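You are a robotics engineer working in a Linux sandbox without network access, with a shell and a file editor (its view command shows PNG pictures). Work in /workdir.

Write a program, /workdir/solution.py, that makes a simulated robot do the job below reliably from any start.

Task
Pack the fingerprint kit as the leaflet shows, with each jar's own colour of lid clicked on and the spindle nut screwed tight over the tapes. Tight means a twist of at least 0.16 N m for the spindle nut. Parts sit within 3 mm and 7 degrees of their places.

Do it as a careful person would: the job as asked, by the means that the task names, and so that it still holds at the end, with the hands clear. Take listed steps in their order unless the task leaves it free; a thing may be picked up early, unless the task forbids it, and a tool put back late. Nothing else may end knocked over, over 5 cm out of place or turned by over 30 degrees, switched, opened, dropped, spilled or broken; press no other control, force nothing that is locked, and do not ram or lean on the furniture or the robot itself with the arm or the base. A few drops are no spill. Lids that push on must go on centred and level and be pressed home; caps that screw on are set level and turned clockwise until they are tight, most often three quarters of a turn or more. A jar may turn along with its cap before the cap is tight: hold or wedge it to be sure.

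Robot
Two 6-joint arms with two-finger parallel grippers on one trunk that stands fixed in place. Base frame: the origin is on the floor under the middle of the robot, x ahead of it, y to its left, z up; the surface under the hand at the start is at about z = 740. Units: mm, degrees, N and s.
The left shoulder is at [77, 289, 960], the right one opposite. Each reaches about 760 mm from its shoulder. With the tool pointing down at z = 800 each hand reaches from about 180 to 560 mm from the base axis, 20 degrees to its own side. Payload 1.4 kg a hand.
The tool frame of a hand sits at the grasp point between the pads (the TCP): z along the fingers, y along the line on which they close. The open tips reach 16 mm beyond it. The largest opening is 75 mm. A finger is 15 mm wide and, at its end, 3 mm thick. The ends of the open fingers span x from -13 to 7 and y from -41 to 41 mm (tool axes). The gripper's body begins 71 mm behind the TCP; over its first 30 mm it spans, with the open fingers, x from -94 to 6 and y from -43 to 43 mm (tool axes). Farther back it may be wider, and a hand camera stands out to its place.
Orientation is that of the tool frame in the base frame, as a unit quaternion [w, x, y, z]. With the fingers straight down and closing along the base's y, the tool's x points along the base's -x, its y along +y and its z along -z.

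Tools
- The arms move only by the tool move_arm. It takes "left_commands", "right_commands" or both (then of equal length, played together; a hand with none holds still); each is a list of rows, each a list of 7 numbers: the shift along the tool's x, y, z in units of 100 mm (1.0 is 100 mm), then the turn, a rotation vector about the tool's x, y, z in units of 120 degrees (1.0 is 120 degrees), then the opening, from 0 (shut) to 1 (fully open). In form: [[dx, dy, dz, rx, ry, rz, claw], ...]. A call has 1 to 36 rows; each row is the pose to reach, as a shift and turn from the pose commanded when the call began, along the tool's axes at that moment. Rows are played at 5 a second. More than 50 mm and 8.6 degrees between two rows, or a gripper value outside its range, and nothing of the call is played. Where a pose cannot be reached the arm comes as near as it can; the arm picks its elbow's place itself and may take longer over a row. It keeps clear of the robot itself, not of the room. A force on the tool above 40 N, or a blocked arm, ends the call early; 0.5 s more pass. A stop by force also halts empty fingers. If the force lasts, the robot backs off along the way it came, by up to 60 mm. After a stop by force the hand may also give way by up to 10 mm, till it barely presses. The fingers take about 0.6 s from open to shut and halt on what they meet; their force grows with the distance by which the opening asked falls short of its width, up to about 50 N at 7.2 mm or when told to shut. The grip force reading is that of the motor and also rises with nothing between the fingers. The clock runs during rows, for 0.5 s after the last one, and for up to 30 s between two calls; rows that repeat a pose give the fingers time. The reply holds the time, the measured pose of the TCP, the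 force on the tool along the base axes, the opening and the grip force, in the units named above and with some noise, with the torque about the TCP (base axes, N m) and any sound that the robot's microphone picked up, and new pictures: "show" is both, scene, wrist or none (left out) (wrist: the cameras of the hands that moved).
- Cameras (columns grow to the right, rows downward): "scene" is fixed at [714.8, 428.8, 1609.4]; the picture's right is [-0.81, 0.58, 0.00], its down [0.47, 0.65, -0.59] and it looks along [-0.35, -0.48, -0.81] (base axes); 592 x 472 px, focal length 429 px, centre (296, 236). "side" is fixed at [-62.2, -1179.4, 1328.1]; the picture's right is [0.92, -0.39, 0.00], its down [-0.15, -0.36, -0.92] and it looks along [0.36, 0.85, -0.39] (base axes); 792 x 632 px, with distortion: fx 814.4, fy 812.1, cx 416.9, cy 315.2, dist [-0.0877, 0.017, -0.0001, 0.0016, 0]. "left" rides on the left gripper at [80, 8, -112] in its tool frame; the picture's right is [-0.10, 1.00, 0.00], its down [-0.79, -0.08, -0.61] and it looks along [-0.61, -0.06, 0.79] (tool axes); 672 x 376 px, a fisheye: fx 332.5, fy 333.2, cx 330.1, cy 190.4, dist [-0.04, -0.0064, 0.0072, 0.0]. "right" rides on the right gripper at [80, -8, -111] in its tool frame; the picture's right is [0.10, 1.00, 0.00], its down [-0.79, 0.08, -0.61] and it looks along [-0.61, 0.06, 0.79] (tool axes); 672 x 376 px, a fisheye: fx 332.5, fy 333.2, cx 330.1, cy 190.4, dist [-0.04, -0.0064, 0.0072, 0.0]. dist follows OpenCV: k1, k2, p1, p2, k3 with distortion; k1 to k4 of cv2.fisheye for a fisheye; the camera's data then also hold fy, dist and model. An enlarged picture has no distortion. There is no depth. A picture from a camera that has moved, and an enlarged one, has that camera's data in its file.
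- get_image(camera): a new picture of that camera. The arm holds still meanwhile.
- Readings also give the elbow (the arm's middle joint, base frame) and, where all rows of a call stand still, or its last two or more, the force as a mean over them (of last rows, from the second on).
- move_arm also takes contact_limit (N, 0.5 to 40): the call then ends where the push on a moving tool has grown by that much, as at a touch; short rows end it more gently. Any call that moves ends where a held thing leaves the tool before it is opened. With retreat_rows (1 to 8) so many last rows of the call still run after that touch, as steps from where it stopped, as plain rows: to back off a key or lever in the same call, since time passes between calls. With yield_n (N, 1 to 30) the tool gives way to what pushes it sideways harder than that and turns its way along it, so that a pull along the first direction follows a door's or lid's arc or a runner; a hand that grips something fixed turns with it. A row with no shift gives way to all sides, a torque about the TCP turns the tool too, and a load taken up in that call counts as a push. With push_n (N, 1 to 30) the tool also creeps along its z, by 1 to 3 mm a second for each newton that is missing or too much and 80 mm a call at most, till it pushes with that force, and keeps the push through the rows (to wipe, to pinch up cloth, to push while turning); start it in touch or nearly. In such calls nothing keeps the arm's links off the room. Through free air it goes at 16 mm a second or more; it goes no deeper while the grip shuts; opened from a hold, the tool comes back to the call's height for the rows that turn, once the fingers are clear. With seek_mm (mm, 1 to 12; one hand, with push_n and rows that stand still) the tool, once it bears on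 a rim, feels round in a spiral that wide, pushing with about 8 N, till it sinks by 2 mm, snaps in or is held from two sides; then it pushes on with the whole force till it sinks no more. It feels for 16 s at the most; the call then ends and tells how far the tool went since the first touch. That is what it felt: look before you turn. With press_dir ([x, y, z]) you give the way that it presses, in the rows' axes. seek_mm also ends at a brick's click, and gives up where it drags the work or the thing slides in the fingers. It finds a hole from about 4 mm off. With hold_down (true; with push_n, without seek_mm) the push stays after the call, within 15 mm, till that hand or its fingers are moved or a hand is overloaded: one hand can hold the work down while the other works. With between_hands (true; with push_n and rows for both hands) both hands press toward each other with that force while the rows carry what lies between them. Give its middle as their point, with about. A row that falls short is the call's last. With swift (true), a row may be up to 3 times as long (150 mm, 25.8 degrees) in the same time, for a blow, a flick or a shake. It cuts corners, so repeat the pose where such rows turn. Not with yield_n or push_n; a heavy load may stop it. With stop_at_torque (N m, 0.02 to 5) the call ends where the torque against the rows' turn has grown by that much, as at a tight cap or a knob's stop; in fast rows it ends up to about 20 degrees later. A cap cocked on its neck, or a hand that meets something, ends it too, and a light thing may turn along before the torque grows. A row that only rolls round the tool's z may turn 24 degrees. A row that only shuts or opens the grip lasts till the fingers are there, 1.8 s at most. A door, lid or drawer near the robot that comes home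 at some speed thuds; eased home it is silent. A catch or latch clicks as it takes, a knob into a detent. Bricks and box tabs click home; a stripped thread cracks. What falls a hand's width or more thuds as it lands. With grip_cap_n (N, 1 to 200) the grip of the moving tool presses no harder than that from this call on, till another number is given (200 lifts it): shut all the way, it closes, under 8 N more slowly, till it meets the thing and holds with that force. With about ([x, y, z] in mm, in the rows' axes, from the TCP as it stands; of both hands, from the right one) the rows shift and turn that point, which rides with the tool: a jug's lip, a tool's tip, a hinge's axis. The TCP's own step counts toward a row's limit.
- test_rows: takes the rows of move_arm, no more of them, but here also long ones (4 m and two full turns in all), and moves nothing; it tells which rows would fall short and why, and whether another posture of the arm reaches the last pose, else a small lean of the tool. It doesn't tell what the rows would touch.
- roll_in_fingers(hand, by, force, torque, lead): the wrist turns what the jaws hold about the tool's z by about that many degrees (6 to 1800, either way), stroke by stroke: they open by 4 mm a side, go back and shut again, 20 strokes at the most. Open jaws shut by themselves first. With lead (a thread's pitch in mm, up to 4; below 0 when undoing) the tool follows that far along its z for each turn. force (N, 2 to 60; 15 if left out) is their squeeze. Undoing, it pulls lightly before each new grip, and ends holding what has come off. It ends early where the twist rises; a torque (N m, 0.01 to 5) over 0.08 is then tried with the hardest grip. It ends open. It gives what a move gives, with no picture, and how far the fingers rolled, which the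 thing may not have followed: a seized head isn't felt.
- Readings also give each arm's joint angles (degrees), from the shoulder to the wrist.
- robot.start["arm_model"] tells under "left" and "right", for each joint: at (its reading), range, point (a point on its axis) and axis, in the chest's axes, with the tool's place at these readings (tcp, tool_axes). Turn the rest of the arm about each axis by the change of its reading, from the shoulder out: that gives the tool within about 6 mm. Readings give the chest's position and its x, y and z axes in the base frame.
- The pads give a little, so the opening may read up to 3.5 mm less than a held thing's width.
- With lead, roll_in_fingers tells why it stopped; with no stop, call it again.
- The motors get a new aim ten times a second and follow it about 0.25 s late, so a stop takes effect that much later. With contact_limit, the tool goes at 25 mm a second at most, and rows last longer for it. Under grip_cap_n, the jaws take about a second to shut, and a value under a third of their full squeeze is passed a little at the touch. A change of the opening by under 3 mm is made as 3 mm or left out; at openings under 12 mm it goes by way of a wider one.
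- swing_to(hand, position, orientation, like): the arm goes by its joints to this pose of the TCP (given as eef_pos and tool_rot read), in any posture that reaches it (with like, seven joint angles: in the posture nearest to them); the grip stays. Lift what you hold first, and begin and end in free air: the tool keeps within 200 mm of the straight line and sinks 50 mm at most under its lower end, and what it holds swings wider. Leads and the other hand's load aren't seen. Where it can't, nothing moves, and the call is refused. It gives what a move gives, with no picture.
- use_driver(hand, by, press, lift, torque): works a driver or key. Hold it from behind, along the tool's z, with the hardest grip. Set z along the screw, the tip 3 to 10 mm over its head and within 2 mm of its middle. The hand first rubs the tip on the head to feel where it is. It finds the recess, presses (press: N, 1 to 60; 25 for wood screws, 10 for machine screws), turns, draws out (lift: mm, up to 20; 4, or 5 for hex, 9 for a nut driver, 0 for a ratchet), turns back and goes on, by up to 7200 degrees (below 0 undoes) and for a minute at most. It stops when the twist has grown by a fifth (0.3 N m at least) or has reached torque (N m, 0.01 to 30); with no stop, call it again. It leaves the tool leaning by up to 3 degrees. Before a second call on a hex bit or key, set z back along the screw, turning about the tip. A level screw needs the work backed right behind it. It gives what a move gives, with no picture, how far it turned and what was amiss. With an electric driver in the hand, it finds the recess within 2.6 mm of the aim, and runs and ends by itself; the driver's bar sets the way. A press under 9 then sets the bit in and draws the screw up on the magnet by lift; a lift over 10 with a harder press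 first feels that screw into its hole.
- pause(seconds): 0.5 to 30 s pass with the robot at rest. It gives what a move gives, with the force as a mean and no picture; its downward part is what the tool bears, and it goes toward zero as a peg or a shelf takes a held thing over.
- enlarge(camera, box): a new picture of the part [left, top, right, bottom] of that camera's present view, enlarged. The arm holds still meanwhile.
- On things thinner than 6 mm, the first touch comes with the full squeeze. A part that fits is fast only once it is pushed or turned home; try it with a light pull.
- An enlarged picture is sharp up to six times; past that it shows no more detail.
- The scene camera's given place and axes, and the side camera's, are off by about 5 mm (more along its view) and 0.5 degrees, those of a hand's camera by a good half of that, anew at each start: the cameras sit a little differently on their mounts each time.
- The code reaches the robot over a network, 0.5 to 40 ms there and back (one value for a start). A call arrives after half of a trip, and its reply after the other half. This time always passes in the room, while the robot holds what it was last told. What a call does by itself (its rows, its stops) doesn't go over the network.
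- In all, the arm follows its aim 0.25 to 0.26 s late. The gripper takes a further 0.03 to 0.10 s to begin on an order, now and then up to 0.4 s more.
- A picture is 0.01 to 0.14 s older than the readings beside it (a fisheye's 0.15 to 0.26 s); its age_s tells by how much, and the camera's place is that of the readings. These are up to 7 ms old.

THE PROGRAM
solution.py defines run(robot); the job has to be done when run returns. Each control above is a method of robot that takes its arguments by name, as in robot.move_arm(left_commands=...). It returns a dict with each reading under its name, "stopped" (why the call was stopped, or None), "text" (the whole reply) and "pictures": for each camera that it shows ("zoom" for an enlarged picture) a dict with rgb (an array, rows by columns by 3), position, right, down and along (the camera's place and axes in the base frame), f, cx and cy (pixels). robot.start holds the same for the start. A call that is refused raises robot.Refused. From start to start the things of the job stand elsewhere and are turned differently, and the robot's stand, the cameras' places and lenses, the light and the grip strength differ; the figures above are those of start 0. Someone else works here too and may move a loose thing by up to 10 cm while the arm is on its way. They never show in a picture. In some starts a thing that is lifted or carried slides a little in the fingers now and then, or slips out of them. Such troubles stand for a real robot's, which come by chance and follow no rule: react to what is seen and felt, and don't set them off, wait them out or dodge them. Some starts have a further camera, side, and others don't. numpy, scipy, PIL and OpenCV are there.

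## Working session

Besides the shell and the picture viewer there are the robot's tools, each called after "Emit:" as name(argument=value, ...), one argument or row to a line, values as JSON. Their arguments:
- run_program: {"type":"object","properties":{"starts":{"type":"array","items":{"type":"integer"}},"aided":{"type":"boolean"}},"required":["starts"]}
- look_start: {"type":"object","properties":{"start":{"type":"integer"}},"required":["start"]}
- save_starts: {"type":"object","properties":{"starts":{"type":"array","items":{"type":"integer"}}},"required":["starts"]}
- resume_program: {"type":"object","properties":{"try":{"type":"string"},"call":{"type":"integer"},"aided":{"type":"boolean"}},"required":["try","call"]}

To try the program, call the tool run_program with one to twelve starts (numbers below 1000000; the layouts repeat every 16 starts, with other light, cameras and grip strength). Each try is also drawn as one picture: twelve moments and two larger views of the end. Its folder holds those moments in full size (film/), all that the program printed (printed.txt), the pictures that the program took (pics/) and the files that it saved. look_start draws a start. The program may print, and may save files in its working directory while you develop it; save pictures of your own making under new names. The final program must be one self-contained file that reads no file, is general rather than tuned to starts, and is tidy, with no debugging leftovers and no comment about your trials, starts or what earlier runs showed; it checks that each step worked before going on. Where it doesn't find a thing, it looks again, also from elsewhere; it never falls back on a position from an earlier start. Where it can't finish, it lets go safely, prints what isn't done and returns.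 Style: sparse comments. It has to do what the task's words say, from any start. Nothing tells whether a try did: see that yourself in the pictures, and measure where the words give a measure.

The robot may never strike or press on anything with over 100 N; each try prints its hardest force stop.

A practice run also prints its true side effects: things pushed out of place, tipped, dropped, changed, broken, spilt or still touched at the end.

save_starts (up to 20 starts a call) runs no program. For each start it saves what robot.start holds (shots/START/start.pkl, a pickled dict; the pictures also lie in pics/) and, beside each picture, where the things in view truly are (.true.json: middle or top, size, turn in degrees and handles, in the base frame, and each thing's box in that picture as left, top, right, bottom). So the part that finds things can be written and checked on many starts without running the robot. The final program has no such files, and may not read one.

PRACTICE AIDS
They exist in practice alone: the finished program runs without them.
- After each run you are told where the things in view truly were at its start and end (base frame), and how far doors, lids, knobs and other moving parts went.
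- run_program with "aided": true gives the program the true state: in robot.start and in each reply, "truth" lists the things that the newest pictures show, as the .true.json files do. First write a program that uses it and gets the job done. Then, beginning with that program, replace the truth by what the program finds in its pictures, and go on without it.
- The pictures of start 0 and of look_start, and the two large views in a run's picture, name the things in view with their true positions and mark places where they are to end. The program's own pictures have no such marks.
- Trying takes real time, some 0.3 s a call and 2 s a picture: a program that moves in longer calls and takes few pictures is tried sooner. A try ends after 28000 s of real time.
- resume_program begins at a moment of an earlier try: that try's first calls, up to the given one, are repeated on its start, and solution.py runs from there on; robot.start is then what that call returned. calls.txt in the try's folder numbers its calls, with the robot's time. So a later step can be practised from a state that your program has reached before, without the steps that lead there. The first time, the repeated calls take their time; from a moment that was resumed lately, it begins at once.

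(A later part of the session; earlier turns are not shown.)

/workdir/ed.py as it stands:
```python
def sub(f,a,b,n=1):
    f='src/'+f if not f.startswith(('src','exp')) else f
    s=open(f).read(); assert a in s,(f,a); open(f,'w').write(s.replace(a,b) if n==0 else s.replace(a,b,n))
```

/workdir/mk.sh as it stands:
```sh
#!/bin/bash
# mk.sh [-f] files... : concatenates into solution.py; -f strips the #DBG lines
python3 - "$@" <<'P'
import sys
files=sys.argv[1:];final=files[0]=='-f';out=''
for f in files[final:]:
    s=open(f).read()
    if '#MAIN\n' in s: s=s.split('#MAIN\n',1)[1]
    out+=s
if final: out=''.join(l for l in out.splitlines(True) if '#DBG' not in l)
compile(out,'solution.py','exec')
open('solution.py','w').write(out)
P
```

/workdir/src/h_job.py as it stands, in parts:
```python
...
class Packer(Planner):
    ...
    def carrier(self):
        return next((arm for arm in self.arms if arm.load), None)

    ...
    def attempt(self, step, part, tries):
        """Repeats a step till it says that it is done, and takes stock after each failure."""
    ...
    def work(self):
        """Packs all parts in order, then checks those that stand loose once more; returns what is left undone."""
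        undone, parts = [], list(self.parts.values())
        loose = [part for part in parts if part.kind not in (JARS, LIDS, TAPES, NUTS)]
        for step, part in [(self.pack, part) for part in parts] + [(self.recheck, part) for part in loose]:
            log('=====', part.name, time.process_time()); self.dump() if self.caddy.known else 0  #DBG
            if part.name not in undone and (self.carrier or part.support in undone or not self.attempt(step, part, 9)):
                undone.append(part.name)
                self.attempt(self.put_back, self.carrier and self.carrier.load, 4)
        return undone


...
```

```bash
cd /workdir && cat src/f_survey.py src/g_plan.py
```

```text
from e_world import *
#MAIN


# ---------------------------------------------------------------- the survey

LOOKOUTS = [((250, 330, 965), 0, 0), ((290, 130, 965), -20, 0), ((330, 30, 940), -45, 30), ((370, 90, 935), -110, -15),
            ((430, 170, 945), 60, 0), ((480, 320, 945), 0, 8), ((420, 450, 945), -75, 0), ((280, 480, 965), 10, 0)]
WHOLE = (WORK_LOW, WORK_HIGH)


def around(point, radius):
    return np.maximum(point[:2] - radius, WORK_LOW), np.minimum(point[:2] + radius, WORK_HIGH)


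class Surveyor(World):
    surveys = 0

    def park(self, arm):
        if abs(arm.q - PARKED).max() > 5:
            arm.sync()
            arm.follow([PARKED], hold=1)

    def tour(self, arm):
        arm.sync()
        for position, heading, pitch in LOOKOUTS:
            q = arm.solve(tool_pose(np.multiply(position, [1, arm.side, 1]), heading * arm.side + (0, 20, -20)[self.surveys % 3], pitch))
            if np.isfinite(q).all():
                arm.follow([np.clip(q, JOINT_LOW, JOINT_HIGH)], hold=2, opening=OPEN)
                yield self.snap(arm)
        self.park(arm)

    def fixed_shots(self):
        shots = [(camera, self.snap(camera)) for camera in self.cameras]
        shots += [(camera, self.zoom(camera, np.array([450, 280 * side, 760]), 700)) for camera in self.cameras for side in (1, -1)]
        return [(camera, picture) for camera, picture in shots if picture]

    def find_caddy(self, shots):
        views = [self.view(*shot) for shot in shots]
        guesses = self.caddy.patch.search(views, pose(DECK * Z), range(0, 180, 12), *WHOLE, Solids([]))
        best, before = (0, None), self.caddy.pose if self.caddy.known else None
        for T in [T @ spin(Z, flip) for _, T in guesses for flip in (0, 180)]:
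            for source, picture in shots:
                self.caddy.put(T, [14, 14, 0.2, 0.01, 0.01, 5])
                fit, relative = self.fit(source, picture, self.caddy, self.robot_solids(source))
                if fit.good and fit.count * fit.share ** 2 > best[0]:
                    best = fit.count * fit.share ** 2, T, fit, relative
        self.caddy.base = None
        if best[0] > 120:
            _, T, fit, relative = best
            self.caddy.put(T, [100, 100, 0.2, 0.01, 0.01, 30])
            self.belief.update(relative, fit.pose, fit.information, fit.pull)
        elif before is not None:
            self.caddy.put(before, [3, 3, 0.2, 0.01, 0.01, 1])
        log('caddy', best[0], self.caddy.known and self.caddy.pose[:3, 3], before is not None and before[:3, 3])  #DBG
        return best[0] > 120

    def check_caddy(self, shots):
        doubts = {self.caddy: [(self.caddy.block, 4, 0, [6, 6, 0, 0, 0, 3])]}
        fits = (self.observe(*shot, [self.caddy], doubts)[self.caddy] for shot in shots)
        return self.caddy.known and any(fit.good and fit.share > 0.75 for fit in fits) or self.find_caddy(shots)

    def survey(self):
        """Looks the table over with all cameras, which also calibrates them, and finds what isn't known yet."""
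        for arm in self.arms:
            self.park(arm)
        shots = self.fixed_shots()
        found = self.check_caddy(shots)
        for arm in self.arms:
            found = found or any(self.check_caddy([(arm, picture)]) for picture in self.tour(arm))
            self.park(arm)
        if not found:
            raise Failure('the caddy is not to be seen')
        views = []
        for source, picture in shots:
            self.observe(source, picture, [self.caddy])
            views.append(self.view(source, picture))
        for arm in self.arms:
            for picture in self.tour(arm):
                self.check_mount(arm, picture)
                self.observe(arm, picture, self.things(self.leaflet))
                views.append(self.view(arm, picture))
        self.surveys += 1
        self.find_all(views, shots)
        for source, picture in shots:
            self.observe(source, picture, self.things())

    def taken(self):
        groups = [(thing.pose, thing.shape.solids) for thing in self.things(*self.racks)]
        if self.leaflet.known:
            groups.append((self.leaflet.pose, Shape().solid((150, 101, 100), (165, 225, 200)).solids))
        return Solids(groups)

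    def find_all(self, views, shots):
        if not self.leaflet.known:
            rest = pose((TABLE + 3) * Z) @ spin(Y, 30)
            score, T = self.leaflet.patch.search(views, rest, range(-30, 31, 10), (500, -400), (900, 250), self.taken())[0]
            log('leaflet', score, T[:3, 3], yaw_of(T))  #DBG
            self.leaflet.put(T, [6, 6, 1, 0.3, 1, 5])
            for source, picture in shots:
                self.observe(source, picture, [self.leaflet])
            log('leaflet', self.leaflet.pose[:3, 3], yaw_of(self.leaflet.pose))  #DBG
        for view in views:
            view.cover(Solids([(self.leaflet.pose, LEAFLET.solids[:1] + [0, 0, 0, 3, 8, 5, 0])]))
        spots = grid(range(220, 700, 30), range(-450, 451, 30), [TABLE])
        names, weights = np.moveaxis([view.colours(spots[:, None] + 45 * circle(8)) for view in views], 1, 0)
        self.tabletop = spots[((weights * (names <= GLARE)).sum(0) > 0.5 * weights.sum(0)).all(1)]
        loose = [part for part in self.parts.values() if not part.done]
        gone = [part for part in loose if not part.known or part.patch.match(views, part.pose[None])[0] < 0.15]
        log('gone', [part.name for part in gone])  #DBG
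        for part in loose:
            doubles = not part.kind.foot and any(part.patch.colour == other.patch.colour for other in gone)
            if part.known and (part in gone or doubles):
                part.lose()
        self.find(views, {part: around(part.last, 140) for part in loose if not part.known and part.last is not None}, 0.3)
        self.find(views, {part: WHOLE for part in loose if not part.known and part.kind not in (WANDS, CARDS)})
        for rack, kinds in zip(self.racks, ((BRUSHES, WANDS), (CARDS, INKS))):
            self.find_row(views, rack, [part for part in loose if part.kind in kinds], gone)

    def find_row(self, views, rack, members, gone):
        """Seeks the faint members of a rack beside the plain ones; the row shows how the rack and its cards are turned."""
        feet = [part.pose[:3, 3] for part in members if part.known]
        self.find(views, {part: around(np.mean(feet, 0), 130) if feet else WHOLE for part in members if not part.known})
        row = [part for part in members if part.known and part.origin is None]
        if len(row) == 3 and any(part in gone for part in row):
            feet = np.array([part.pose[:2, 3] for part in row])
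            along = np.linalg.svd(feet - feet.mean(0))[2][0]
            rack.put(pose([*feet.mean(0), TABLE]) @ spin(Z, np.degrees(np.arctan2(*along[::-1]))), [3, 3, 0.1, 0.05, 0.05, 3])
        for part in row:
            if part in gone and rack.known:
                part.stand(pose(part.pose[:3, 3], rack.pose[:3, :3]), 3)

    def find(self, views, regions, least=0.22):
        """Seeks each part in its region. Things of one colour match each other's places too, so these are shared out jointly."""
        parts, taken, matches = list(regions), self.taken(), []
        for i, part in enumerate(parts):
            yaws = [0] if part.is_round else range(0, 180, 20)
            for score, T in part.patch.search(views, pose((TABLE + part.kind.foot) * Z), yaws, *regions[part], taken):
                score -= 0.1 * sum(norm(T[:2, 3] - spot[:2]) < 15 for spot in part.denied)
                if score > least and all(norm(T[:2, 3] - other.pose[:2, 3]) > 30 for other in self.parts.values() if other.known):
                    matches.append((score, i, T))
        spots, table, poses = [], np.zeros((len(parts), len(matches))), {}
        for score, i, T in sorted(matches, key=lambda match: -match[0]):
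            j = next((j for j, spot in enumerate(spots) if norm(T[:2, 3] - spot) < 30), len(spots))
            spots += [T[:2, 3]] * (j == len(spots))
            table[i, j], poses[i, j] = max((table[i, j], poses.get((i, j))), (score ** 2, T), key=lambda entry: entry[0])
        for i, j in zip(*linear_sum_assignment(table, maximize=True)):
            if table[i, j]:
                parts[i].stand(poses[i, j], 3)
                log('found', parts[i].name, table[i, j] ** 0.5, poses[i, j][:2, 3], yaw_of(poses[i, j]), 'next', np.sort(np.delete(table[i], j))[-2:] ** 0.5)  #DBG
from f_survey import *
#MAIN


# ---------------------------------------------------------------- planning

PITCHES = np.r_[-30:30:5, 30:61:1.25]
SPARE = 12
Plan = namedtuple('Plan', 'cost arm grip grasp site')


def grasps(grip):
    """Tool poses in a part's frame, by pitch and heading."""
    headings = np.arange(0, 360, 12.0) if grip.heading is None else grip.heading + np.array([0.0, 180])
    turns = tool_pose(np.zeros(3), headings, PITCHES[:, None]) @ pose(-PAD)
    tips = moved(turns, np.insert(FINGER[:2], 1, 0, axis=1))
    return raised(turns, grip.tips - (tips[..., 2] - tips[..., 3]).min(-1))


def hover_height(part, grip):
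    return 2 * part.middle[2] - grip.tips + 30


def heading_of(T):
    return np.degrees(np.arctan2(-T[0, 1], T[1, 1]))


def arc(side, start, end):
    """Tool poses that swing about the shoulder and keep what is held upright."""
    ends, leans = [], []
    for T in (start, end):
        x, y, _ = T[:3, 3] - shoulder(side)
        swing = np.degrees(np.arctan2(y, x))
        ends.append([swing, np.hypot(x, y), T[2, 3], swing + wrap(heading_of(T) - swing)])
        leans.append(spin(Z, -heading_of(T)) @ pose(turn=T[:3, :3]))
    share = np.linspace(0, 1, 16)
    swing, radius, height, heading = np.linspace(*ends, len(share)).T
    position = shoulder(side) * [1, 1, 0] + np.c_[radius * np.cos(np.radians(swing)), radius * np.sin(np.radians(swing)), height]
    return pose(position) @ spin(Z, heading) @ leans[0] @ from_twist(np.outer(share, to_twist(inverse(leans[0]) @ leans[1])))


class Planner(Surveyor):
    venture = None  # the arm that travelled last, and its goal

    def obstacles(self, arm, *left_out):
        other = next(other for other in self.arms if other is not arm)
        hand = moved(forward(other.side, PARKED), hand_spheres(other.side, OPEN))
        low, high = hand[:, :3].min(0) - 20, hand[:, :3].max(0) + 20
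        groups = [(pose(), FURNITURE.solids), (pose(), Shape().solid((low + high) / 2, (high - low) / 2).solids)]
        return groups + [(thing.pose, thing.shape.solids) for thing in self.things(*left_out)]

    def gaps(self, arm, poses, spheres, obstacles):
        """How far the spheres that ride on the tool, and those of the limbs, are from the obstacles."""
        spheres = np.concatenate([moved(poses, spheres), limb_spheres(arm.side, backward(arm.side, poses))], -2)
        return obstacles.distance(spheres[..., :3], 80) - spheres[..., 3], norm(spheres[..., :3] - poses[..., None, :3, 3], axis=-1)

    def rate(self, arm, poses, opening, lift, groups, margin=0):
        """The cost of lowering the hand to each of these poses; infinite where it can't be done."""
        flat = poses.reshape(-1, 4, 4)
        q, above, cost = arm.solve(flat), arm.solve(raised(flat, lift)), np.full(len(flat), np.inf)
        leeway = np.minimum(arm.leeway(q) - 0.5, arm.leeway(above))
        usable, heights = leeway > 0, np.r_[np.linspace(0, lift, 4), lift + 25, lift + 50]
        q, elbow, stack = q[usable], np.minimum(q, above)[usable, 2], raised(flat[usable][:, None], heights)
        if usable.any():
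            gaps, far = self.gaps(arm, stack, hand_spheres(arm.side, opening), Solids(groups))
            room = (gaps / (1.5 + 0.05 * far)).min(1)
            strain = (np.maximum(60 - elbow, 0) / 14) ** 2 + (np.maximum(11 - slack(q), 0) / 3) ** 2 + ((q[:, 4] - 90) / 25) ** 2
            strain += (q[:, 5] / 120) ** 2 + (lean_of(flat[usable] @ DOWN) / 30) ** 2 + 10 * np.maximum(margin - leeway[usable], 0)
            for T in arm.snags:
                strain += 8 * np.exp(-((to_twist(inverse(T) @ flat[usable]) / np.repeat([120, 25], 3)) ** 2).sum(1))
            cost[usable] = np.where(room.min(1) > -0.15, strain + 3 * np.maximum(2.5 - room.min(1), 0) ** 2 + np.maximum(2.5 - room, 0).mean(1) * 10, np.inf)
        return cost.reshape(poses.shape[:-2])

    def rate_grasps(self, part, T, lift, second_grip=4):
        """For each arm and grip, the costs of taking or leaving the part at this pose, by pitch and heading."""
        costs = {}
        for arm in self.arms:
            for grip in part.kind.grips:
                palm = moved(grasps(grip), HAND)
                fits = (Solids([(pose(), part.shape.solids)]).distance(palm[..., :3]) - palm[..., 3]).min(-1) > 3
                in_view = arm.picture.holds(arm.picture.project(apply(inverse(grasps(grip) @ arm.eye), -10 * Z[None])[..., 0, :]))
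                height = max(lift, hover_height(part, grip))
                cost = self.rate(arm, T @ grasps(grip), grip.width + SPARE, height, self.obstacles(arm, part), margin=2.5)
                costs[arm, grip] = np.where(fits, cost + second_grip * part.kind.grips.index(grip) + 3 * ~in_view, np.inf)
        return costs

    def plan(self, part):
        """The best way to take a part to its seat, or else to a free site from which it can be taken there."""
        def join(first, second, extra=0, site=None):
            totals = {key: first[key] + second[key].min(1, keepdims=True) + extra for key in first}
            arm, grip = key = min(totals, key=lambda key: totals[key].min())
            return Plan(totals[key].min(), arm, grip, grasps(grip).reshape(-1, 4, 4)[totals[key].argmin()], site)

        source = self.rate_grasps(part, part.pose, 0)
        seat = self.rate_grasps(part, self.caddy.pose @ part.seat, part.kind.entry + 25, 20 if part.kind is NUTS else 6)
        best = join(source, seat)
        log('direct', best.cost)  #DBG
        if best.cost > 20 and not part.is_slim:
            for site in self.free_sites(part):
                relay = self.rate_grasps(part, site, 0)
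                best = min(best, join(source, relay, join(relay, seat).cost + 8, site), key=lambda plan: plan.cost)
        if not np.isfinite(best.cost):
            raise Failure('no grip reaches it')
        log('plan', part.name, best.cost, best.arm.name, best.grip, 'pitch', np.degrees(np.arcsin(-best.grasp[2, 0])), 'heading', heading_of(part.pose @ best.grasp), 'site', None if best.site is None else best.site[:2, 3], 'q', best.arm.solve(part.pose @ best.grasp))  #DBG
        return best

    def plan_strokes(self, nut):
        """The grasp from which the hand turns the nut farthest with ease, and that angle."""
        options = []
        for (arm, grip), costs in self.rate_grasps(nut, nut.pose, 0).items():
            for count in range(1, 17):
                costs = np.maximum(costs, np.roll(costs, 1, axis=1))
                grasp = grasps(grip).reshape(-1, 4, 4)[costs.argmin()]
                options.append((Plan(costs.min() + 200 / count, arm, grip, grasp, None), 12.0 * count))
        plan, sweep = min(options, key=lambda option: option[0].cost)
        log('strokes', plan.cost, plan.arm.name, 'pitch', np.degrees(np.arcsin(-plan.grasp[2, 0])), 'heading', heading_of(nut.pose @ plan.grasp), sweep)  #DBG
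        if not np.isfinite(plan.cost):
            raise Failure('no grip can turn it')
        return plan, sweep

    def free_sites(self, part):
        solids = Solids([(pose(), FURNITURE.solids[1:])] + [(thing.pose, thing.shape.solids) for thing in self.things(part)])
        room = solids.distance(self.tabletop + 20 * Z, 100)
        reach = np.max([norm(self.tabletop[:, :2] - shoulder(side)[:2], axis=1) for side in (1, -1)], 0)
        merit, sites = np.where(room > 50, room - np.maximum(reach, 450) / 3, -np.inf), []
        while len(sites) < 8 and np.isfinite(merit).any():
            sites.append(self.tabletop[merit.argmax()])
            merit[norm(self.tabletop - sites[-1], axis=1) < 70] = -np.inf
        return pose(np.reshape(sites, (-1, 3)))

    def travel(self, arm, goal, opening=None):
        """Takes the tool up, across and down to a pose, clear of everything."""
        arm.sync()
        start, load, self.venture = arm.pose, arm.load, (arm, goal)
        spheres = hand_spheres(arm.side, max(arm.width, opening or 0))
        if load:
            spheres = np.vstack([spheres, moved(load.local(self.belief.mean), load.shape.spheres)])
        obstacles, options = Solids(self.obstacles(arm, load)), []
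        lowest, tilts = min(start[2, 3], goal[2, 3]), [0] if load and load.kind is JARS else [0, 20]
        for tilt, height, radius in grid(tilts, np.arange(lowest, 1120, 25), (800, 540, 440, 360, 280)):
            tops = []
            for T in (start, goal):
                out = (T[:3, 3] - shoulder(arm.side)) * [1, 1, 0]
                tops.append(pose(max(height - T[2, 3], 0) * Z - unit(out) * max(norm(out) - radius, 0)) @ T @ spin(-Y, tilt))
            legs = [arc(arm.side, a, b) for a, b in zip([start, *tops], [*tops, goal])]
            paths = [arm.solve(leg[1:]) for leg in legs]
            if arm.leeway(np.vstack(paths)).min() > min(0, arm.leeway(arm.q)) - 1:
                gaps = self.gaps(arm, np.array(legs), spheres, obstacles)[0]
                wanted = np.minimum(20, np.array([gaps[0, 0], np.full(gaps.shape[-1], 99), gaps[2, -1]])[:, None] - 2)
                least = np.minimum(wanted, 0.3 * wanted) - 1
                room = ((gaps - least) / (wanted - least)).min()
                speeds = np.clip(gaps.min((1, 2)) / 30, 0.45, 0.8 if load else 1)
                steps = [(path, speed) for path, speed, leg in zip(paths, speeds, legs) if norm(leg[0] - leg[-1]) > 0.01]
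                options += [(min(room, 1) - height / 1500, steps)] * int(room >= 0)
                if room >= 0: options[-1] += (tilt, height, radius, room, speeds)  #DBG
                if room >= 1:
                    break
        if not options:
            self.dump(arm.name, goal, opening)  #DBG
            raise Failure('the way there is blocked')
        paths, speeds = zip(*max(options, key=lambda option: option[0])[1])
        log('  travel', arm.name, goal[:3, 3], 'via', *max(options, key=lambda option: option[0])[2:])  #DBG
        if arm.follow(*paths, speeds=speeds, opening=opening, hold=2):
            raise Failure('the arm was stopped on its way')

    def park(self, arm):
        if self.leaflet.known and arm.pose[2, 3] < 925:
            self.travel(arm, arm.locate(self.belief.mean, PARKED))
        super().park(arm)
```

```bash
cd /workdir && python3 - <<'E'
from ed import sub
sub('h_job.py',"""                undone.append(part.name)
                self.attempt(self.put_back, self.carrier and self.carrier.load, 4)
""","""                undone.append(part.name)
                if self.carrier:
                    self.attempt(self.put_back, self.carrier.load, 4)
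""")
E
cat off.py; cat offl.py; cat exp_res.py; ls runs | tail -30
```

```text
import sys,os
from surv import *
from h_job import *
import a_geom,time
class R:
    def __init__(s,n): s.start=pickle.load(open(f'shots/{n}/start.pkl','rb'))
class Cam:
    def __init__(s,v):s.T=v['T'];s.name=v['src']
    def camera(s,x,p):return s.T+0*x[...,:1,None]
World.save=lambda *a:0
import e_world,f_survey,g_plan,h_job
for m in (e_world,f_survey,g_plan,h_job): m.log=lambda *a:0
def world(s,cls=None):
    w=(cls or Packer)(R(s));d=load(s);t=d['truth'][0]
    w.caddy.put(pose([*t['centre'][:2],DECK])@spin(Z,t['yaw']),[.1]*6)
    for a in w.arms:a.q=PARKED.copy()
    f=f'v/world{s}.pkl'
    if not os.path.exists(f):
        V=[View(Picture(v['data']),v['T'],Solids([(pose(),FURNITURE.solids[1:]),(v['tool'],finger_shape(v['width']).solids)] if v['tool'] is not None else w.robot_solids(None))) for v in d['views'] if v['tag']!='start']
        w.find_all(V,[(Cam(v),Picture(v['data'])) for v in d['views'] if v['src'] in('scene','side')]);pickle.dump(({t.name:t.pose for t in w.things()},w.tabletop),open(f,'wb'))
    P,w.tabletop=pickle.load(open(f,'rb'))
    for t in [*w.parts.values(),*w.racks,w.leaflet]:
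        if t.name in P:t.put(P[t.name],[.1]*6)
        else: print('missing',t.name)
    key={'jar':'jar','lid':'lid','cards':'card','box':'ink','tape':'tape','torch':'torch','loupe':'loupe','brush':'brush','wand':'wand'}
    for p in w.parts.values():
        if p.known and p.name not in('red lid','spindle nut'):
            k=p.name.split()[-1];e=min(norm(np.array(t['centre'][:2])-p.pose[:2,3]) for t in d['truth'] if key[k] in t['name'] and (k!='jar' or 'lid' not in t['name']))
            if e>7: print(s,'BAD',p.name,e)
    return w
if __name__=='__main__':
  for s in map(int,sys.argv[1:]):
    w=world(s);t0=time.time();line=''
    for p in w.parts.values():
        line+=' '+''.join(x[0] if i==0 and ' ' in p.name else x[:3] for i,x in enumerate(p.name.split()))+':'
        try:
          for k in range(3):
            pl=w.plan(p);line+='%s%.0f/%.0f'%(pl.arm.name[0].upper(),np.degrees(np.arcsin(-pl.grasp[2,0])),pl.cost)
            if pl.site is None:break
            p.put(pl.site,[.1]*6);line+='>'
        except Failure as e: line+='FAIL'
        p.put(w.caddy.pose@p.seat,[.1]*6)
    print(s,line,'%.0fs'%(time.time()-t0))
import sys; sys.path.insert(0,'/workdir/src')
from h_job import *
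import a_geom, e_world, d_arm, f_survey, g_plan, h_job, json, glob
from PIL import Image
def plog(*a): print(*['%.2f' % v if isinstance(v, (float, np.floating)) else v for v in a])
def verbose(on=True):
    for m in (a_geom, e_world, d_arm, f_survey, g_plan, h_job): m.log = plog if on else (lambda *a: 0)
class R:
    class Refused(Exception): pass
    def __init__(s, n): s.start = pickle.load(open(f'/workdir/shots/{n}/start.pkl', 'rb'))
def load_pic(f):
    d = json.load(open(f[:-4] + '.json')); d['rgb'] = np.array(Image.open(f).convert('RGB')); return Picture(d)
def pics(run): return sorted(glob.glob(f'/workdir/runs/{run}/pics/*.png'))
def world(run, dump, cls=None):
    r = R(0); side = any('side' in f for f in pics(run))
    if not side: r.start['pictures'].pop('side')
    w = (cls or Packer)(r); w.args = w.restore(f'/workdir/runs/{run}/{dump}')
    World.save = lambda s, source, picture: cv2.imwrite('/workdir/v/o.png', picture.drawn) if hasattr(picture, 'drawn') else 0
    verbose(); return w
#MAIN


def resume(robot, cls, pattern):
    import glob
    start = dict(robot.start); start['pictures'] = {}
    for name in ('scene', 'side', 'left', 'right'):
        try: start['pictures'][name] = robot.get_image(camera=name)['pictures'][name]
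        except robot.Refused: pass
    class R:
        def __getattr__(s, k): return getattr(robot, k)
    r = R(); r.start = start
    w = cls(r)
    here = np.r_[start['left_eef_pos'], start['right_eef_pos']]
    best = None
    for f in glob.glob('/workdir/runs/' + pattern):
        d = pickle.load(open(f, 'rb'))
        e = norm(np.concatenate([forward(s, a[0]['q'])[:3, 3] for s, a in zip((1, -1), d['arms'])]) - here) + abs(max(float(a[0].get('clock', 0)) for a in d['arms']) - start['clock'])
        if best is None or e < best[0]: best = e, f
    log('===== resume', best)
    return w, w.restore(best[1])
043_start137
043_start138
043_start139
043_start140
043_start141
043_start142
043_start143
044_start141
045_start141
046_start141
047_start141
048_start141
049_start144
049_start145
049_start146
049_start147
049_start148
049_start149
049_start150
049_start151
050_start120
050_start121
050_start139
050_start141
050_start142
050_start144
050_start145
050_start149
050_start150
050_start151
```

```bash
cd /workdir && ./mk.sh src/[a-h]*.py && cp -r src old/src_051 && (timeout 550 python3 off.py 0 1 2 3 4 5 6 7 > /tmp/o1.txt 2>&1 & timeout 550 python3 off.py 8 9 10 11 12 13 14 15 > /tmp/o2.txt 2>&1; wait; cat /tmp/o1.txt /tmp/o2.txt)
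```

```text
0  bjar:R10/11 wjar:L-10/10 rjar:L15/11 blid:L-0/12 wlid:L5/12 rlid:L20/14 wcar:R5/5 bcar:R10/6 ibox:R20/8 ltap:R25/11 utap:R25/10 snut:L25/9 tor:R-5/5 lou:R10/5 obru:L-5/2 ibru:L-5/2 wan:L-5/2 35s
1  bjar:L33/14 wjar:L-15/12 rjar:L-5/11 blid:L45/20 wlid:L20/14 rlid:L10/13 wcar:R30/20 bcar:R30/20 ibox:R31/20 ltap:R5/8 utap:R-5/5 snut:R-5/7 tor:R-15/6 lou:R5/5 obru:L49/20 ibru:L41/18 wan:L33/9 32s
2  bjar:L-5/10 wjar:L-10/11 rjar:R-0/10 blid:L38/17 wlid:L15/13 rlid:R36/18 wcar:R-10/6 bcar:R-5/8 ibox:R-5/6 ltap:R34/11 utap:R10/6 snut:R10/7 tor:R25/8 lou:R10/7 obru:L25/7 ibru:L30/15 wan:L38/12 29s
3  bjar:L-15/10 wjar:L-5/11 rjar:L-10/11 blid:L-10/12 wlid:L-5/11 rlid:R-5/12 wcar:R-5/6 bcar:R-5/6 ibox:R-0/6 ltap:R5/8 utap:R-15/5 snut:R34/11 tor:R-5/2 lou:R-5/5 obru:L5/2 ibru:L-0/3 wan:L-5/4 29s
4  bjar:R-10/11 wjar:L31/14 rjar:L-20/12 blid:R5/12 wlid:L33/16 rlid:R15/13 wcar:R25/11 bcar:R31/13 ibox:R38/15 ltap:R15/8 utap:R15/7 snut:R15/8 tor:R-10/3 lou:R10/6 obru:L42/18 ibru:L35/16 wan:L25/8 32s
5  bjar:R53/20 wjar:L42/17 rjar:L42/17 blid:L51/24 wlid:R33/16 rlid:L36/18 wcar:R50/28 bcar:R58/32 ibox:R-10/32>L25/19 ltap:R41/13 utap:L10/7 snut:R50/20 tor:R25/8 lou:R33/11 obru:L46/19 ibru:L40/17 wan:L34/10 35s
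6  bjar:L-10/11 wjar:L-5/11 rjar:L-10/10 blid:L-30/18 wlid:L-10/12 rlid:L-15/23 wcar:R-10/4 bcar:R-5/5 ibox:R-5/4 ltap:R-20/9 utap:R-10/6 snut:R-5/6 tor:R-10/4 lou:R-0/6 obru:L-5/2 ibru:L-5/2 wan:L-10/3 38s
7  bjar:L40/16 wjar:L30/14 rjar:L-15/11 blid:R-10/12 wlid:L30/16 rlid:L34/16 wcar:R-0/4 bcar:R5/5 ibox:R20/7 ltap:R-5/8 utap:R-0/5 snut:R-0/6 tor:R34/10 lou:R10/6 obru:L41/17 ibru:L33/15 wan:L25/7 31s
8  bjar:L30/14 wjar:L15/11 rjar:L-5/11 blid:L25/16 wlid:L-5/14 rlid:L-0/12 wcar:R-5/4 bcar:R-0/4 ibox:R5/5 ltap:R5/8 utap:R-10/6 snut:R-5/6 tor:R-15/2 lou:R-5/10 obru:L33/15 ibru:L25/7 wan:L-10/4 31s
9  bjar:L30/14 wjar:L33/14 rjar:L-5/10 blid:L-15/11 wlid:L-15/11 rlid:L44/20 wcar:R-5/6 bcar:R-5/7 ibox:R-0/7 ltap:R-5/8 utap:R-10/6 snut:R-20/9 tor:R-10/3 lou:R31/11 obru:L25/7 ibru:L20/6 wan:L-10/6 30s
10  bjar:L-10/11 wjar:L-0/11 rjar:L-10/11 blid:L15/13 wlid:L-0/12 rlid:L-15/13 wcar:R20/9 bcar:R15/7 ibox:R10/6 ltap:R-5/8 utap:R-0/5 snut:L-10/6 tor:L15/6 lou:R5/5 obru:L30/15 ibru:L25/7 wan:L-5/4 30s
11  bjar:R5/10 wjar:L10/11 rjar:L-5/11 blid:L20/15 wlid:L10/12 rlid:L-5/12 wcar:R25/10 bcar:R33/12 ibox:R40/15 ltap:R-20/11 utap:R25/9 snut:R-20/11 tor:R-0/5 lou:R10/6 obru:L-15/4 ibru:L-10/3 wan:L-15/3 28s
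12  bjar:L40/17 wjar:L-20/12 rjar:L30/14 blid:L10/13 wlid:L20/14 rlid:R-10/13 wcar:R-5/4 bcar:R-0/5 ibox:R-5/5 ltap:R15/8 utap:R10/7 snut:R15/8 tor:R-15/5 lou:R15/7 obru:L36/16 ibru:L38/17 wan:L40/19 24s
13  bjar:L-5/10 wjar:L-10/11 rjar:L-10/11 blid:L51/23 wlid:L10/12 rlid:L41/20 wcar:R20/8 bcar:R10/7 ibox:R5/6 ltap:R25/9 utap:R25/8 snut:L55/40 tor:R42/12 lou:R33/11 obru:L30/14 ibru:L-30/13 wan:L35/10 49s
14  bjar:L20/13 wjar:L-5/10 rjar:L-10/11 blid:L-10/11 wlid:L34/16 rlid:L10/13 wcar:R-10/4 bcar:R-0/5 ibox:R-5/5 ltap:R-5/8 utap:R-5/5 snut:R-5/6 tor:R25/8 lou:R-0/6 obru:L10/3 ibru:L15/4 wan:L-5/5 33s
15  bjar:L-10/11 wjar:L-5/11 rjar:L42/17 blid:L20/14 wlid:L-5/11 rlid:R-10/11 wcar:R-5/4 bcar:R5/5 ibox:R-5/5 ltap:R10/8 utap:R-10/5 snut:R-15/27 tor:R-5/4 lou:R-0/5 obru:L-5/2 ibru:L-0/3 wan:L-5/4 41s
```

Emit:
run_program(
  starts=[152,153,154,155,156,157,158,159],
)

```text
start 152: the program ran to its end; ended at 1366 s after 744 calls; force stops 0; side effects: none; picture: runs/051_start152/film.png
truly, at the start (base frame, mm): kit caddy middle [321.0, -46.0, 788.0], turned 112.0 degrees; powder jar middle [360.0, 482.0, 763.0], turned -57.0 degrees; powder jar middle [543.0, 358.0, 763.0], turned 111.0 degrees; powder jar middle [222.0, 236.0, 763.0], turned -94.0 degrees; powder brush middle [435.0, 314.0, 813.0], turned -109.0 degrees; powder brush middle [402.0, 215.0, 813.0], turned -109.0 degrees; magnetic wand middle [419.0, 264.0, 797.0], turned -109.0 degrees; card pack middle [501.0, -338.0, 781.0], turned -84.0 degrees; card pack middle [506.0, -386.0, 781.0], turned -84.0 degrees; ink box middle [496.0, -291.0, 781.0], turned -84.0 degrees; ultraviolet torch middle [404.0, -438.0, 783.0], turned -130.0 degrees; brass loupe middle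 [194.0, -323.0, 762.0], turned -170.0 degrees; lifting tape roll middle [525.0, -62.0, 752.0], turned -171.0 degrees; lifting tape roll middle [291.0, -375.0, 752.0], turned -163.0 degrees; jar lid middle [571.0, 187.0, 747.0], turned -119.0 degrees; jar lid middle [237.0, 309.0, 747.0], turned 154.0 degrees
truly, at the end (base frame, mm): kit caddy middle [321.0, -46.0, 788.0], turned 112.0 degrees; powder jar middle [405.0, -147.0, 775.0], turned 96.0 degrees; powder jar middle [380.0, -87.0, 775.0], turned 61.0 degrees; powder jar middle [356.0, -27.0, 775.0], turned 153.0 degrees; powder brush middle [318.0, -153.0, 819.0], turned 124.0 degrees; powder brush middle [333.0, -190.0, 819.0], turned 136.0 degrees; magnetic wand middle [302.0, -114.0, 803.0], turned -56.0 degrees; card pack middle [333.0, 30.0, 785.0], turned 112.0 degrees; card pack middle [319.0, 65.0, 785.0], turned 111.0 degrees; ink box middle [306.0, 102.0, 785.0], turned 112.0 degrees; ultraviolet torch middle [284.0, -66.0, 795.0], turned -78.0 degrees; brass loupe middle [262.0, -11.0, 774.0], turned -153.0 degrees; lifting tape roll middle [238.0, 56.0, 810.0], turned -12.0 degrees; lifting tape roll middle [237.0, 56.0, 786.0], turned -117.0 degrees; jar lid middle [405.0, -147.0, 796.0], turned -134.0 degrees; jar lid middle [380.0, -87.0, 796.0], turned -64.0 degrees
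red jar: it does not go in
red jar: it does not go in
black lid: it is not where it was seen
The kit is packed.

start 153: the program ran to its end; ended at 1133 s after 619 calls; force stops 0; side effects: none; picture: runs/051_start153/film.png
truly, at the start (base frame, mm): kit caddy middle [356.0, -18.0, 788.0], turned -90.0 degrees; powder jar middle [594.0, 66.0, 763.0], turned 18.0 degrees; powder jar middle [636.0, 437.0, 763.0], turned -166.0 degrees; powder jar middle [473.0, 401.0, 763.0], turned 89.0 degrees; powder brush middle [565.0, 318.0, 813.0], turned -83.0 degrees; powder brush middle [578.0, 215.0, 813.0], turned -83.0 degrees; magnetic wand middle [571.0, 266.0, 797.0], turned -83.0 degrees; card pack middle [555.0, -340.0, 781.0], turned -90.0 degrees; card pack middle [555.0, -388.0, 781.0], turned -90.0 degrees; ink box middle [555.0, -292.0, 781.0], turned -90.0 degrees; ultraviolet torch middle [404.0, -307.0, 783.0], turned 15.0 degrees; brass loupe middle [644.0, -230.0, 762.0], turned -74.0 degrees; lifting tape roll middle [341.0, -446.0, 752.0], turned 156.0 degrees; lifting tape roll middle [545.0, -172.0, 752.0], turned 99.0 degrees; jar lid middle [293.0, 252.0, 747.0], turned 33.0 degrees; jar lid middle [417.0, 212.0, 747.0], turned -21.0 degrees
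truly, at the end (base frame, mm): kit caddy middle [356.0, -19.0, 788.0], turned -90.0 degrees; powder jar middle [316.0, 107.0, 775.0], turned 6.0 degrees; powder jar middle [317.0, 41.0, 775.0], turned 141.0 degrees; powder jar middle [316.0, -24.0, 775.0], turned 47.0 degrees; powder brush middle [398.0, 79.0, 819.0], turned -127.0 degrees; powder brush middle [399.0, 122.0, 819.0], turned -90.0 degrees; magnetic wand middle [398.0, 37.0, 803.0], turned -73.0 degrees; card pack middle [315.0, -84.0, 785.0], turned -90.0 degrees; card pack middle [316.0, -122.0, 785.0], turned -90.0 degrees; ink box middle [316.0, -160.0, 785.0], turned 90.0 degrees; ultraviolet torch middle [398.0, -14.0, 795.0], turned 128.0 degrees; brass loupe middle [398.0, -72.0, 774.0], turned -70.0 degrees; lifting tape roll middle [396.0, -143.0, 810.0], turned -150.0 degrees; lifting tape roll middle [395.0, -144.0, 786.0], turned 105.0 degrees; jar lid middle [316.0, 107.0, 796.0], turned 3.0 degrees; jar lid middle [317.0, 41.0, 796.0], turned -45.0 degrees
spindle nut: row 1 steps farther than a row can; nothing moved
The kit is packed.

start 154: the program ran to its end; ended at 1037 s after 561 calls; force stops 0; side effects: none; picture: runs/051_start154/film.png
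truly, at the start (base frame, mm): kit caddy middle [421.0, 106.0, 788.0], turned -173.0 degrees; powder jar middle [296.0, 258.0, 763.0], turned -179.0 degrees; powder jar middle [334.0, 367.0, 763.0], turned -168.0 degrees; powder jar middle [259.0, 370.0, 763.0], turned -109.0 degrees; powder brush middle [462.0, 388.0, 813.0], turned -93.0 degrees; powder brush middle [457.0, 284.0, 813.0], turned -93.0 degrees; magnetic wand middle [460.0, 336.0, 797.0], turned -93.0 degrees; card pack middle [510.0, -179.0, 781.0], turned -92.0 degrees; card pack middle [508.0, -227.0, 781.0], turned -92.0 degrees; ink box middle [512.0, -131.0, 781.0], turned -92.0 degrees; ultraviolet torch middle [434.0, -36.0, 783.0], turned 19.0 degrees; brass loupe middle [383.0, -230.0, 762.0], turned -169.0 degrees; lifting tape roll middle [249.0, -180.0, 752.0], turned 114.0 degrees; lifting tape roll middle [267.0, -335.0, 752.0], turned -148.0 degrees; jar lid middle [301.0, 460.0, 747.0], turned -142.0 degrees; jar lid middle [550.0, 291.0, 747.0], turned -90.0 degrees
truly, at the end (base frame, mm): kit caddy middle [421.0, 106.0, 788.0], turned -173.0 degrees; powder jar middle [540.0, 162.0, 775.0], turned -76.0 degrees; powder jar middle [476.0, 153.0, 775.0], turned 179.0 degrees; powder jar middle [410.0, 146.0, 775.0], turned -138.0 degrees; powder brush middle [565.0, 82.0, 819.0], turned -119.0 degrees; powder brush middle [522.0, 77.0, 819.0], turned -77.0 degrees; magnetic wand middle [482.0, 71.0, 803.0], turned 121.0 degrees; card pack middle [351.0, 137.0, 785.0], turned -172.0 degrees; card pack middle [313.0, 132.0, 785.0], turned -174.0 degrees; ink box middle [275.0, 127.0, 785.0], turned -173.0 degrees; ultraviolet torch middle [431.0, 64.0, 795.0], turned -22.0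 degrees; brass loupe middle [373.0, 57.0, 774.0], turned -174.0 degrees; lifting tape roll middle [302.0, 50.0, 810.0], turned 122.0 degrees; lifting tape roll middle [301.0, 51.0, 786.0], turned -135.0 degrees; jar lid middle [540.0, 162.0, 796.0], turned 159.0 degrees; jar lid middle [476.0, 153.0, 796.0], turned 164.0 degrees
The kit is packed.

start 155: the program ran to its end; ended at 1346 s after 652 calls; force stops 0; side effects: none; picture: runs/051_start155/film.png
truly, at the start (base frame, mm): kit caddy middle [374.0, 42.0, 788.0], turned 92.0 degrees; powder jar middle [245.0, 130.0, 763.0], turned -97.0 degrees; powder jar middle [541.0, 229.0, 763.0], turned 156.0 degrees; powder jar middle [266.0, 411.0, 763.0], turned 127.0 degrees; powder brush middle [389.0, 413.0, 813.0], turned -109.0 degrees; powder brush middle [355.0, 315.0, 813.0], turned -109.0 degrees; magnetic wand middle [372.0, 364.0, 797.0], turned -109.0 degrees; card pack middle [449.0, -326.0, 781.0], turned -90.0 degrees; card pack middle [449.0, -374.0, 781.0], turned -90.0 degrees; ink box middle [449.0, -278.0, 781.0], turned -90.0 degrees; ultraviolet torch middle [545.0, -303.0, 783.0], turned -146.0 degrees; brass loupe middle [355.0, -410.0, 762.0], turned -128.0 degrees; lifting tape roll middle [300.0, -248.0, 752.0], turned -79.0 degrees; lifting tape roll middle [233.0, -371.0, 752.0], turned -24.0 degrees; jar lid middle [261.0, 335.0, 747.0], turned -148.0 degrees; jar lid middle [349.0, 515.0, 747.0], turned -97.0 degrees
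truly, at the end (base frame, mm): kit caddy middle [374.0, 42.0, 788.0], turned 92.0 degrees; powder jar middle [419.0, -82.0, 775.0], turned -138.0 degrees; powder jar middle [417.0, -17.0, 775.0], turned 135.0 degrees; powder jar middle [414.0, 48.0, 775.0], turned 57.0 degrees; powder brush middle [336.0, -58.0, 819.0], turned -99.0 degrees; powder brush middle [337.0, -100.0, 819.0], turned -55.0 degrees; magnetic wand middle [334.0, -17.0, 803.0], turned -106.0 degrees; card pack middle [412.0, 109.0, 785.0], turned -88.0 degrees; card pack middle [411.0, 147.0, 785.0], turned 92.0 degrees; ink box middle [409.0, 185.0, 785.0], turned -88.0 degrees; ultraviolet torch middle [333.0, 36.0, 795.0], turned 0.0 degrees; brass loupe middle [330.0, 94.0, 774.0], turned -18.0 degrees; lifting tape roll middle [331.0, 165.0, 786.0], turned -53.0 degrees; lifting tape roll middle [330.0, 165.0, 810.0], turned -146.0 degrees; jar lid middle [419.0, -82.0, 796.0], turned -169.0 degrees; jar lid middle [417.0, -17.0, 796.0], turned -173.0 degrees
spindle nut: it does not go in
The kit is packed.

start 156: the program ran to its end; ended at 1348 s after 759 calls; force stops 0; side effects: none; picture: runs/051_start156/film.png
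truly, at the start (base frame, mm): kit caddy middle [500.0, -111.0, 788.0], turned -90.0 degrees; powder jar middle [641.0, 55.0, 763.0], turned 111.0 degrees; powder jar middle [402.0, 277.0, 763.0], turned 12.0 degrees; powder jar middle [498.0, 154.0, 763.0], turned -69.0 degrees; powder brush middle [594.0, 242.0, 813.0], turned -74.0 degrees; powder brush middle [622.0, 142.0, 813.0], turned -74.0 degrees; magnetic wand middle [608.0, 192.0, 797.0], turned -74.0 degrees; card pack middle [500.0, -405.0, 781.0], turned -93.0 degrees; card pack middle [498.0, -453.0, 781.0], turned -93.0 degrees; ink box middle [502.0, -357.0, 781.0], turned -93.0 degrees; ultraviolet torch middle [340.0, -497.0, 783.0], turned -127.0 degrees; brass loupe middle [434.0, -531.0, 762.0], turned 105.0 degrees; lifting tape roll middle [310.0, -379.0, 752.0], turned 115.0 degrees; lifting tape roll middle [336.0, -260.0, 752.0], turned 179.0 degrees; jar lid middle [429.0, 171.0, 747.0], turned -84.0 degrees; jar lid middle [283.0, 254.0, 747.0], turned 90.0 degrees
truly, at the end (base frame, mm): kit caddy middle [500.0, -111.0, 788.0], turned -90.0 degrees; powder jar middle [461.0, 14.0, 775.0], turned 99.0 degrees; powder jar middle [460.0, -50.0, 775.0], turned -169.0 degrees; powder jar middle [460.0, -115.0, 775.0], turned -94.0 degrees; powder brush middle [542.0, -13.0, 819.0], turned -84.0 degrees; powder brush middle [544.0, 28.0, 819.0], turned -90.0 degrees; magnetic wand middle [542.0, -54.0, 803.0], turned -60.0 degrees; card pack middle [459.0, -176.0, 785.0], turned 90.0 degrees; card pack middle [459.0, -215.0, 785.0], turned 90.0 degrees; ink box middle [459.0, -252.0, 785.0], turned 90.0 degrees; ultraviolet torch middle [542.0, -106.0, 795.0], turned 178.0 degrees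; brass loupe middle [542.0, -164.0, 774.0], turned -133.0 degrees; lifting tape roll middle [539.0, -237.0, 810.0], turned 97.0 degrees; lifting tape roll middle [539.0, -237.0, 786.0], turned -119.0 degrees; jar lid middle [461.0, 14.0, 796.0], turned -96.0 degrees; jar lid middle [460.0, -50.0, 796.0], turned 108.0 degrees
lower tape: the arm was stopped on its way
lower tape: it is not where it was seen
lower tape: it is not where it was seen
The kit is packed.

start 157: the program ran to its end; ended at 1238 s after 664 calls; force stops 0; side effects: none; picture: runs/051_start157/film.png
truly, at the start (base frame, mm): kit caddy middle [529.0, 61.0, 788.0], turned -98.0 degrees; powder jar middle [453.0, 286.0, 763.0], turned -136.0 degrees; powder jar middle [367.0, 243.0, 763.0], turned -78.0 degrees; powder jar middle [372.0, 357.0, 763.0], turned 43.0 degrees; powder brush middle [560.0, 398.0, 813.0], turned -91.0 degrees; powder brush middle [558.0, 294.0, 813.0], turned -91.0 degrees; magnetic wand middle [559.0, 346.0, 797.0], turned -91.0 degrees; card pack middle [543.0, -245.0, 781.0], turned -89.0 degrees; card pack middle [544.0, -293.0, 781.0], turned -89.0 degrees; ink box middle [542.0, -197.0, 781.0], turned -89.0 degrees; ultraviolet torch middle [393.0, -382.0, 783.0], turned -175.0 degrees; brass loupe middle [388.0, -206.0, 762.0], turned 69.0 degrees; lifting tape roll middle [367.0, -85.0, 752.0], turned 120.0 degrees; lifting tape roll middle [343.0, -315.0, 752.0], turned 63.0 degrees; jar lid middle [729.0, 478.0, 747.0], turned 79.0 degrees; jar lid middle [477.0, 446.0, 747.0], turned -119.0 degrees
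truly, at the end (base frame, mm): kit caddy middle [529.0, 61.0, 788.0], turned -98.0 degrees; powder jar middle [507.0, 190.0, 775.0], turned 149.0 degrees; powder jar middle [497.0, 126.0, 775.0], turned 3.0 degrees; powder jar middle [490.0, 61.0, 775.0], turned 120.0 degrees; powder brush middle [590.0, 194.0, 819.0], turned -110.0 degrees; powder brush middle [584.0, 152.0, 819.0], turned 22.0 degrees; magnetic wand middle [578.0, 111.0, 803.0], turned -98.0 degrees; card pack middle [480.0, 1.0, 785.0], turned -98.0 degrees; card pack middle [475.0, -37.0, 785.0], turned 82.0 degrees; ink box middle [471.0, -75.0, 785.0], turned -98.0 degrees; ultraviolet torch middle [571.0, 59.0, 795.0], turned -129.0 degrees; brass loupe middle [563.0, 3.0, 774.0], turned 127.0 degrees; lifting tape roll middle [551.0, -69.0, 810.0], turned 107.0 degrees; lifting tape roll middle [553.0, -69.0, 786.0], turned 73.0 degrees; jar lid middle [507.0, 190.0, 796.0], turned 53.0 degrees; jar lid middle [497.0, 126.0, 796.0], turned -163.0 degrees
black jar: it is not where it was seen
The kit is packed.

start 158: the program ran to its end; ended at 1223 s after 658 calls; force stops 0; side effects: none; picture: runs/051_start158/film.png
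truly, at the start (base frame, mm): kit caddy middle [407.0, -65.0, 788.0], turned -86.0 degrees; powder jar middle [583.0, 180.0, 763.0], turned 176.0 degrees; powder jar middle [268.0, -43.0, 763.0], turned -11.0 degrees; powder jar middle [293.0, 204.0, 763.0], turned 49.0 degrees; powder brush middle [495.0, 262.0, 813.0], turned -90.0 degrees; powder brush middle [495.0, 158.0, 813.0], turned -90.0 degrees; magnetic wand middle [495.0, 210.0, 797.0], turned -90.0 degrees; card pack middle [479.0, -401.0, 781.0], turned -81.0 degrees; card pack middle [487.0, -449.0, 781.0], turned -81.0 degrees; ink box middle [471.0, -354.0, 781.0], turned -81.0 degrees; ultraviolet torch middle [609.0, -363.0, 783.0], turned 35.0 degrees; brass loupe middle [542.0, -160.0, 762.0], turned -95.0 degrees; lifting tape roll middle [247.0, -282.0, 752.0], turned 86.0 degrees; lifting tape roll middle [302.0, -492.0, 752.0], turned -139.0 degrees; jar lid middle [436.0, 398.0, 747.0], turned 137.0 degrees; jar lid middle [661.0, 254.0, 747.0], turned -168.0 degrees
truly, at the end (base frame, mm): kit caddy middle [407.0, -65.0, 788.0], turned -86.0 degrees; powder jar middle [357.0, 57.0, 775.0], turned 149.0 degrees; powder jar middle [363.0, -9.0, 775.0], turned 7.0 degrees; powder jar middle [367.0, -73.0, 775.0], turned -67.0 degrees; powder brush middle [442.0, 37.0, 819.0], turned -122.0 degrees; powder brush middle [439.0, 78.0, 819.0], turned -165.0 degrees; magnetic wand middle [444.0, -5.0, 803.0], turned -171.0 degrees; card pack middle [372.0, -134.0, 785.0], turned 94.0 degrees; card pack middle [374.0, -172.0, 785.0], turned 94.0 degrees; ink box middle [378.0, -209.0, 785.0], turned 95.0 degrees; ultraviolet torch middle [448.0, -57.0, 795.0], turned 76.0 degrees; brass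 loupe middle [453.0, -114.0, 774.0], turned -13.0 degrees; lifting tape roll middle [457.0, -186.0, 810.0], turned 96.0 degrees; lifting tape roll middle [457.0, -186.0, 786.0], turned -51.0 degrees; jar lid middle [357.0, 57.0, 796.0], turned 82.0 degrees; jar lid middle [363.0, -9.0, 796.0], turned 160.0 degrees
white jar: it is not where it was seen
spindle nut: row 1 steps farther than a row can; nothing moved
The kit is packed.

start 159: the program ran to its end; ended at 1194 s after 637 calls; force stops 0; side effects: none; picture: runs/051_start159/film.png
truly, at the start (base frame, mm): kit caddy middle [385.0, -62.0, 788.0], turned -90.0 degrees; powder jar middle [355.0, 224.0, 763.0], turned -68.0 degrees; powder jar middle [220.0, 146.0, 763.0], turned 151.0 degrees; powder jar middle [659.0, 82.0, 763.0], turned 175.0 degrees; powder brush middle [437.0, 272.0, 813.0], turned -80.0 degrees; powder brush middle [455.0, 170.0, 813.0], turned -80.0 degrees; magnetic wand middle [446.0, 221.0, 797.0], turned -80.0 degrees; card pack middle [471.0, -424.0, 781.0], turned -64.0 degrees; card pack middle [491.0, -467.0, 781.0], turned -64.0 degrees; ink box middle [450.0, -381.0, 781.0], turned -64.0 degrees; ultraviolet torch middle [277.0, -361.0, 783.0], turned -78.0 degrees; brass loupe middle [323.0, -294.0, 762.0], turned -76.0 degrees; lifting tape roll middle [524.0, -214.0, 752.0], turned 65.0 degrees; lifting tape roll middle [242.0, -241.0, 752.0], turned -74.0 degrees; jar lid middle [554.0, 70.0, 747.0], turned 131.0 degrees; jar lid middle [229.0, 280.0, 747.0], turned -158.0 degrees
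truly, at the end (base frame, mm): kit caddy middle [385.0, -62.0, 788.0], turned -90.0 degrees; powder jar middle [345.0, 63.0, 775.0], turned -38.0 degrees; powder jar middle [345.0, -2.0, 775.0], turned 179.0 degrees; powder jar middle [344.0, -67.0, 775.0], turned 143.0 degrees; powder brush middle [428.0, 77.0, 819.0], turned -42.0 degrees; powder brush middle [427.0, 35.0, 819.0], turned -174.0 degrees; magnetic wand middle [427.0, -6.0, 803.0], turned 148.0 degrees; card pack middle [346.0, -127.0, 785.0], turned 90.0 degrees; card pack middle [346.0, -167.0, 785.0], turned 90.0 degrees; ink box middle [346.0, -204.0, 785.0], turned 90.0 degrees; ultraviolet torch middle [428.0, -56.0, 795.0], turned -84.0 degrees; brass loupe middle [427.0, -114.0, 774.0], turned -82.0 degrees; lifting tape roll middle [425.0, -188.0, 786.0], turned 71.0 degrees; lifting tape roll middle [426.0, -187.0, 810.0], turned -141.0 degrees; jar lid middle [345.0, 63.0, 796.0], turned 5.0 degrees; jar lid middle [345.0, -2.0, 796.0], turned -146.0 degrees
ink box: it does not sit right
The kit is packed.
```

```bash
cd /workdir; python3 st.py 051; ls runs/051_start152 | grep -v "^[sdh][0-9]"
```

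```text
## 051_start152
   red jar: L-10/11 RIM*7 F(it does not go in) RIM*7 F(it does not go in) L-5/11
   black lid: L25/15 F(it is not where it was s) L30/16 snap
   spindle nut: R-5/6 strokes right -0.00 192.00 <the torque grew by the amo>*2
## 051_start153
   white lid: L-15/11 RIM snap
   red lid: L45/20 RIM snap
   spindle nut: R25/10 strokes right -0.00 192.00 F(row 1 steps farther than) strokes right -0.00 168.00 <the torque grew by the amo>*2
## 051_start154
   red lid: L-15/13 RIM snap
   spindle nut: L-5/6 <the torque grew by the amo> strokes right -0.00 192.00 <the torque grew by the amo>*2
## 051_start155
   black lid: L-10/14 RIM snap
   spindle nut: R-25/11 seek RIM seek RIM seek RIM ns seek RIM seek*2 RIM seek RIM seek RIM F(it does not go in) strokes left -5.00 192.00 <the torque grew by the amo>*2
   outer brush: L-10/4 RIM
## 051_start156
   black lid: L10/13 RIM snap
   lower tape: R10/8 <the held thing left the to> F(the arm was stopped on i) R25/10 F(it is not where it was s) R25/11 F(it is not where it was s) R10/13
   spindle nut: R10/8 strokes right 15.00 144.00 <the torque grew by the amo>*2
## 051_start157
   black jar: L-10/10 F(it is not where it was s) L5/11
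   white lid: L10/12 RIM snap
   spindle nut: L43/59 strokes right 43.75 120.00 <the torque grew by the amo>*2
## 051_start158
   white jar: L-5/9 F(it is not where it was s) R-10/9
   black lid: L-15/11 RIM snap
   spindle nut: R-5/7 strokes right -0.00 192.00 F(row 1 steps farther than) strokes right -0.00 180.00 <the torque grew by the amo>*2
## 051_start159
   white lid: L-5/12 RIM snap
   spindle nut: L-10/29> R-5/6 strokes right -0.00 192.00 <the torque grew by the amo>*2
   wand: L-5/4 RIM
   ink box: F(it does not sit right) R-5/6e
calls.txt
film
film.png
fits.pkl
log.txt
pics
printed.txt
solution.py
```

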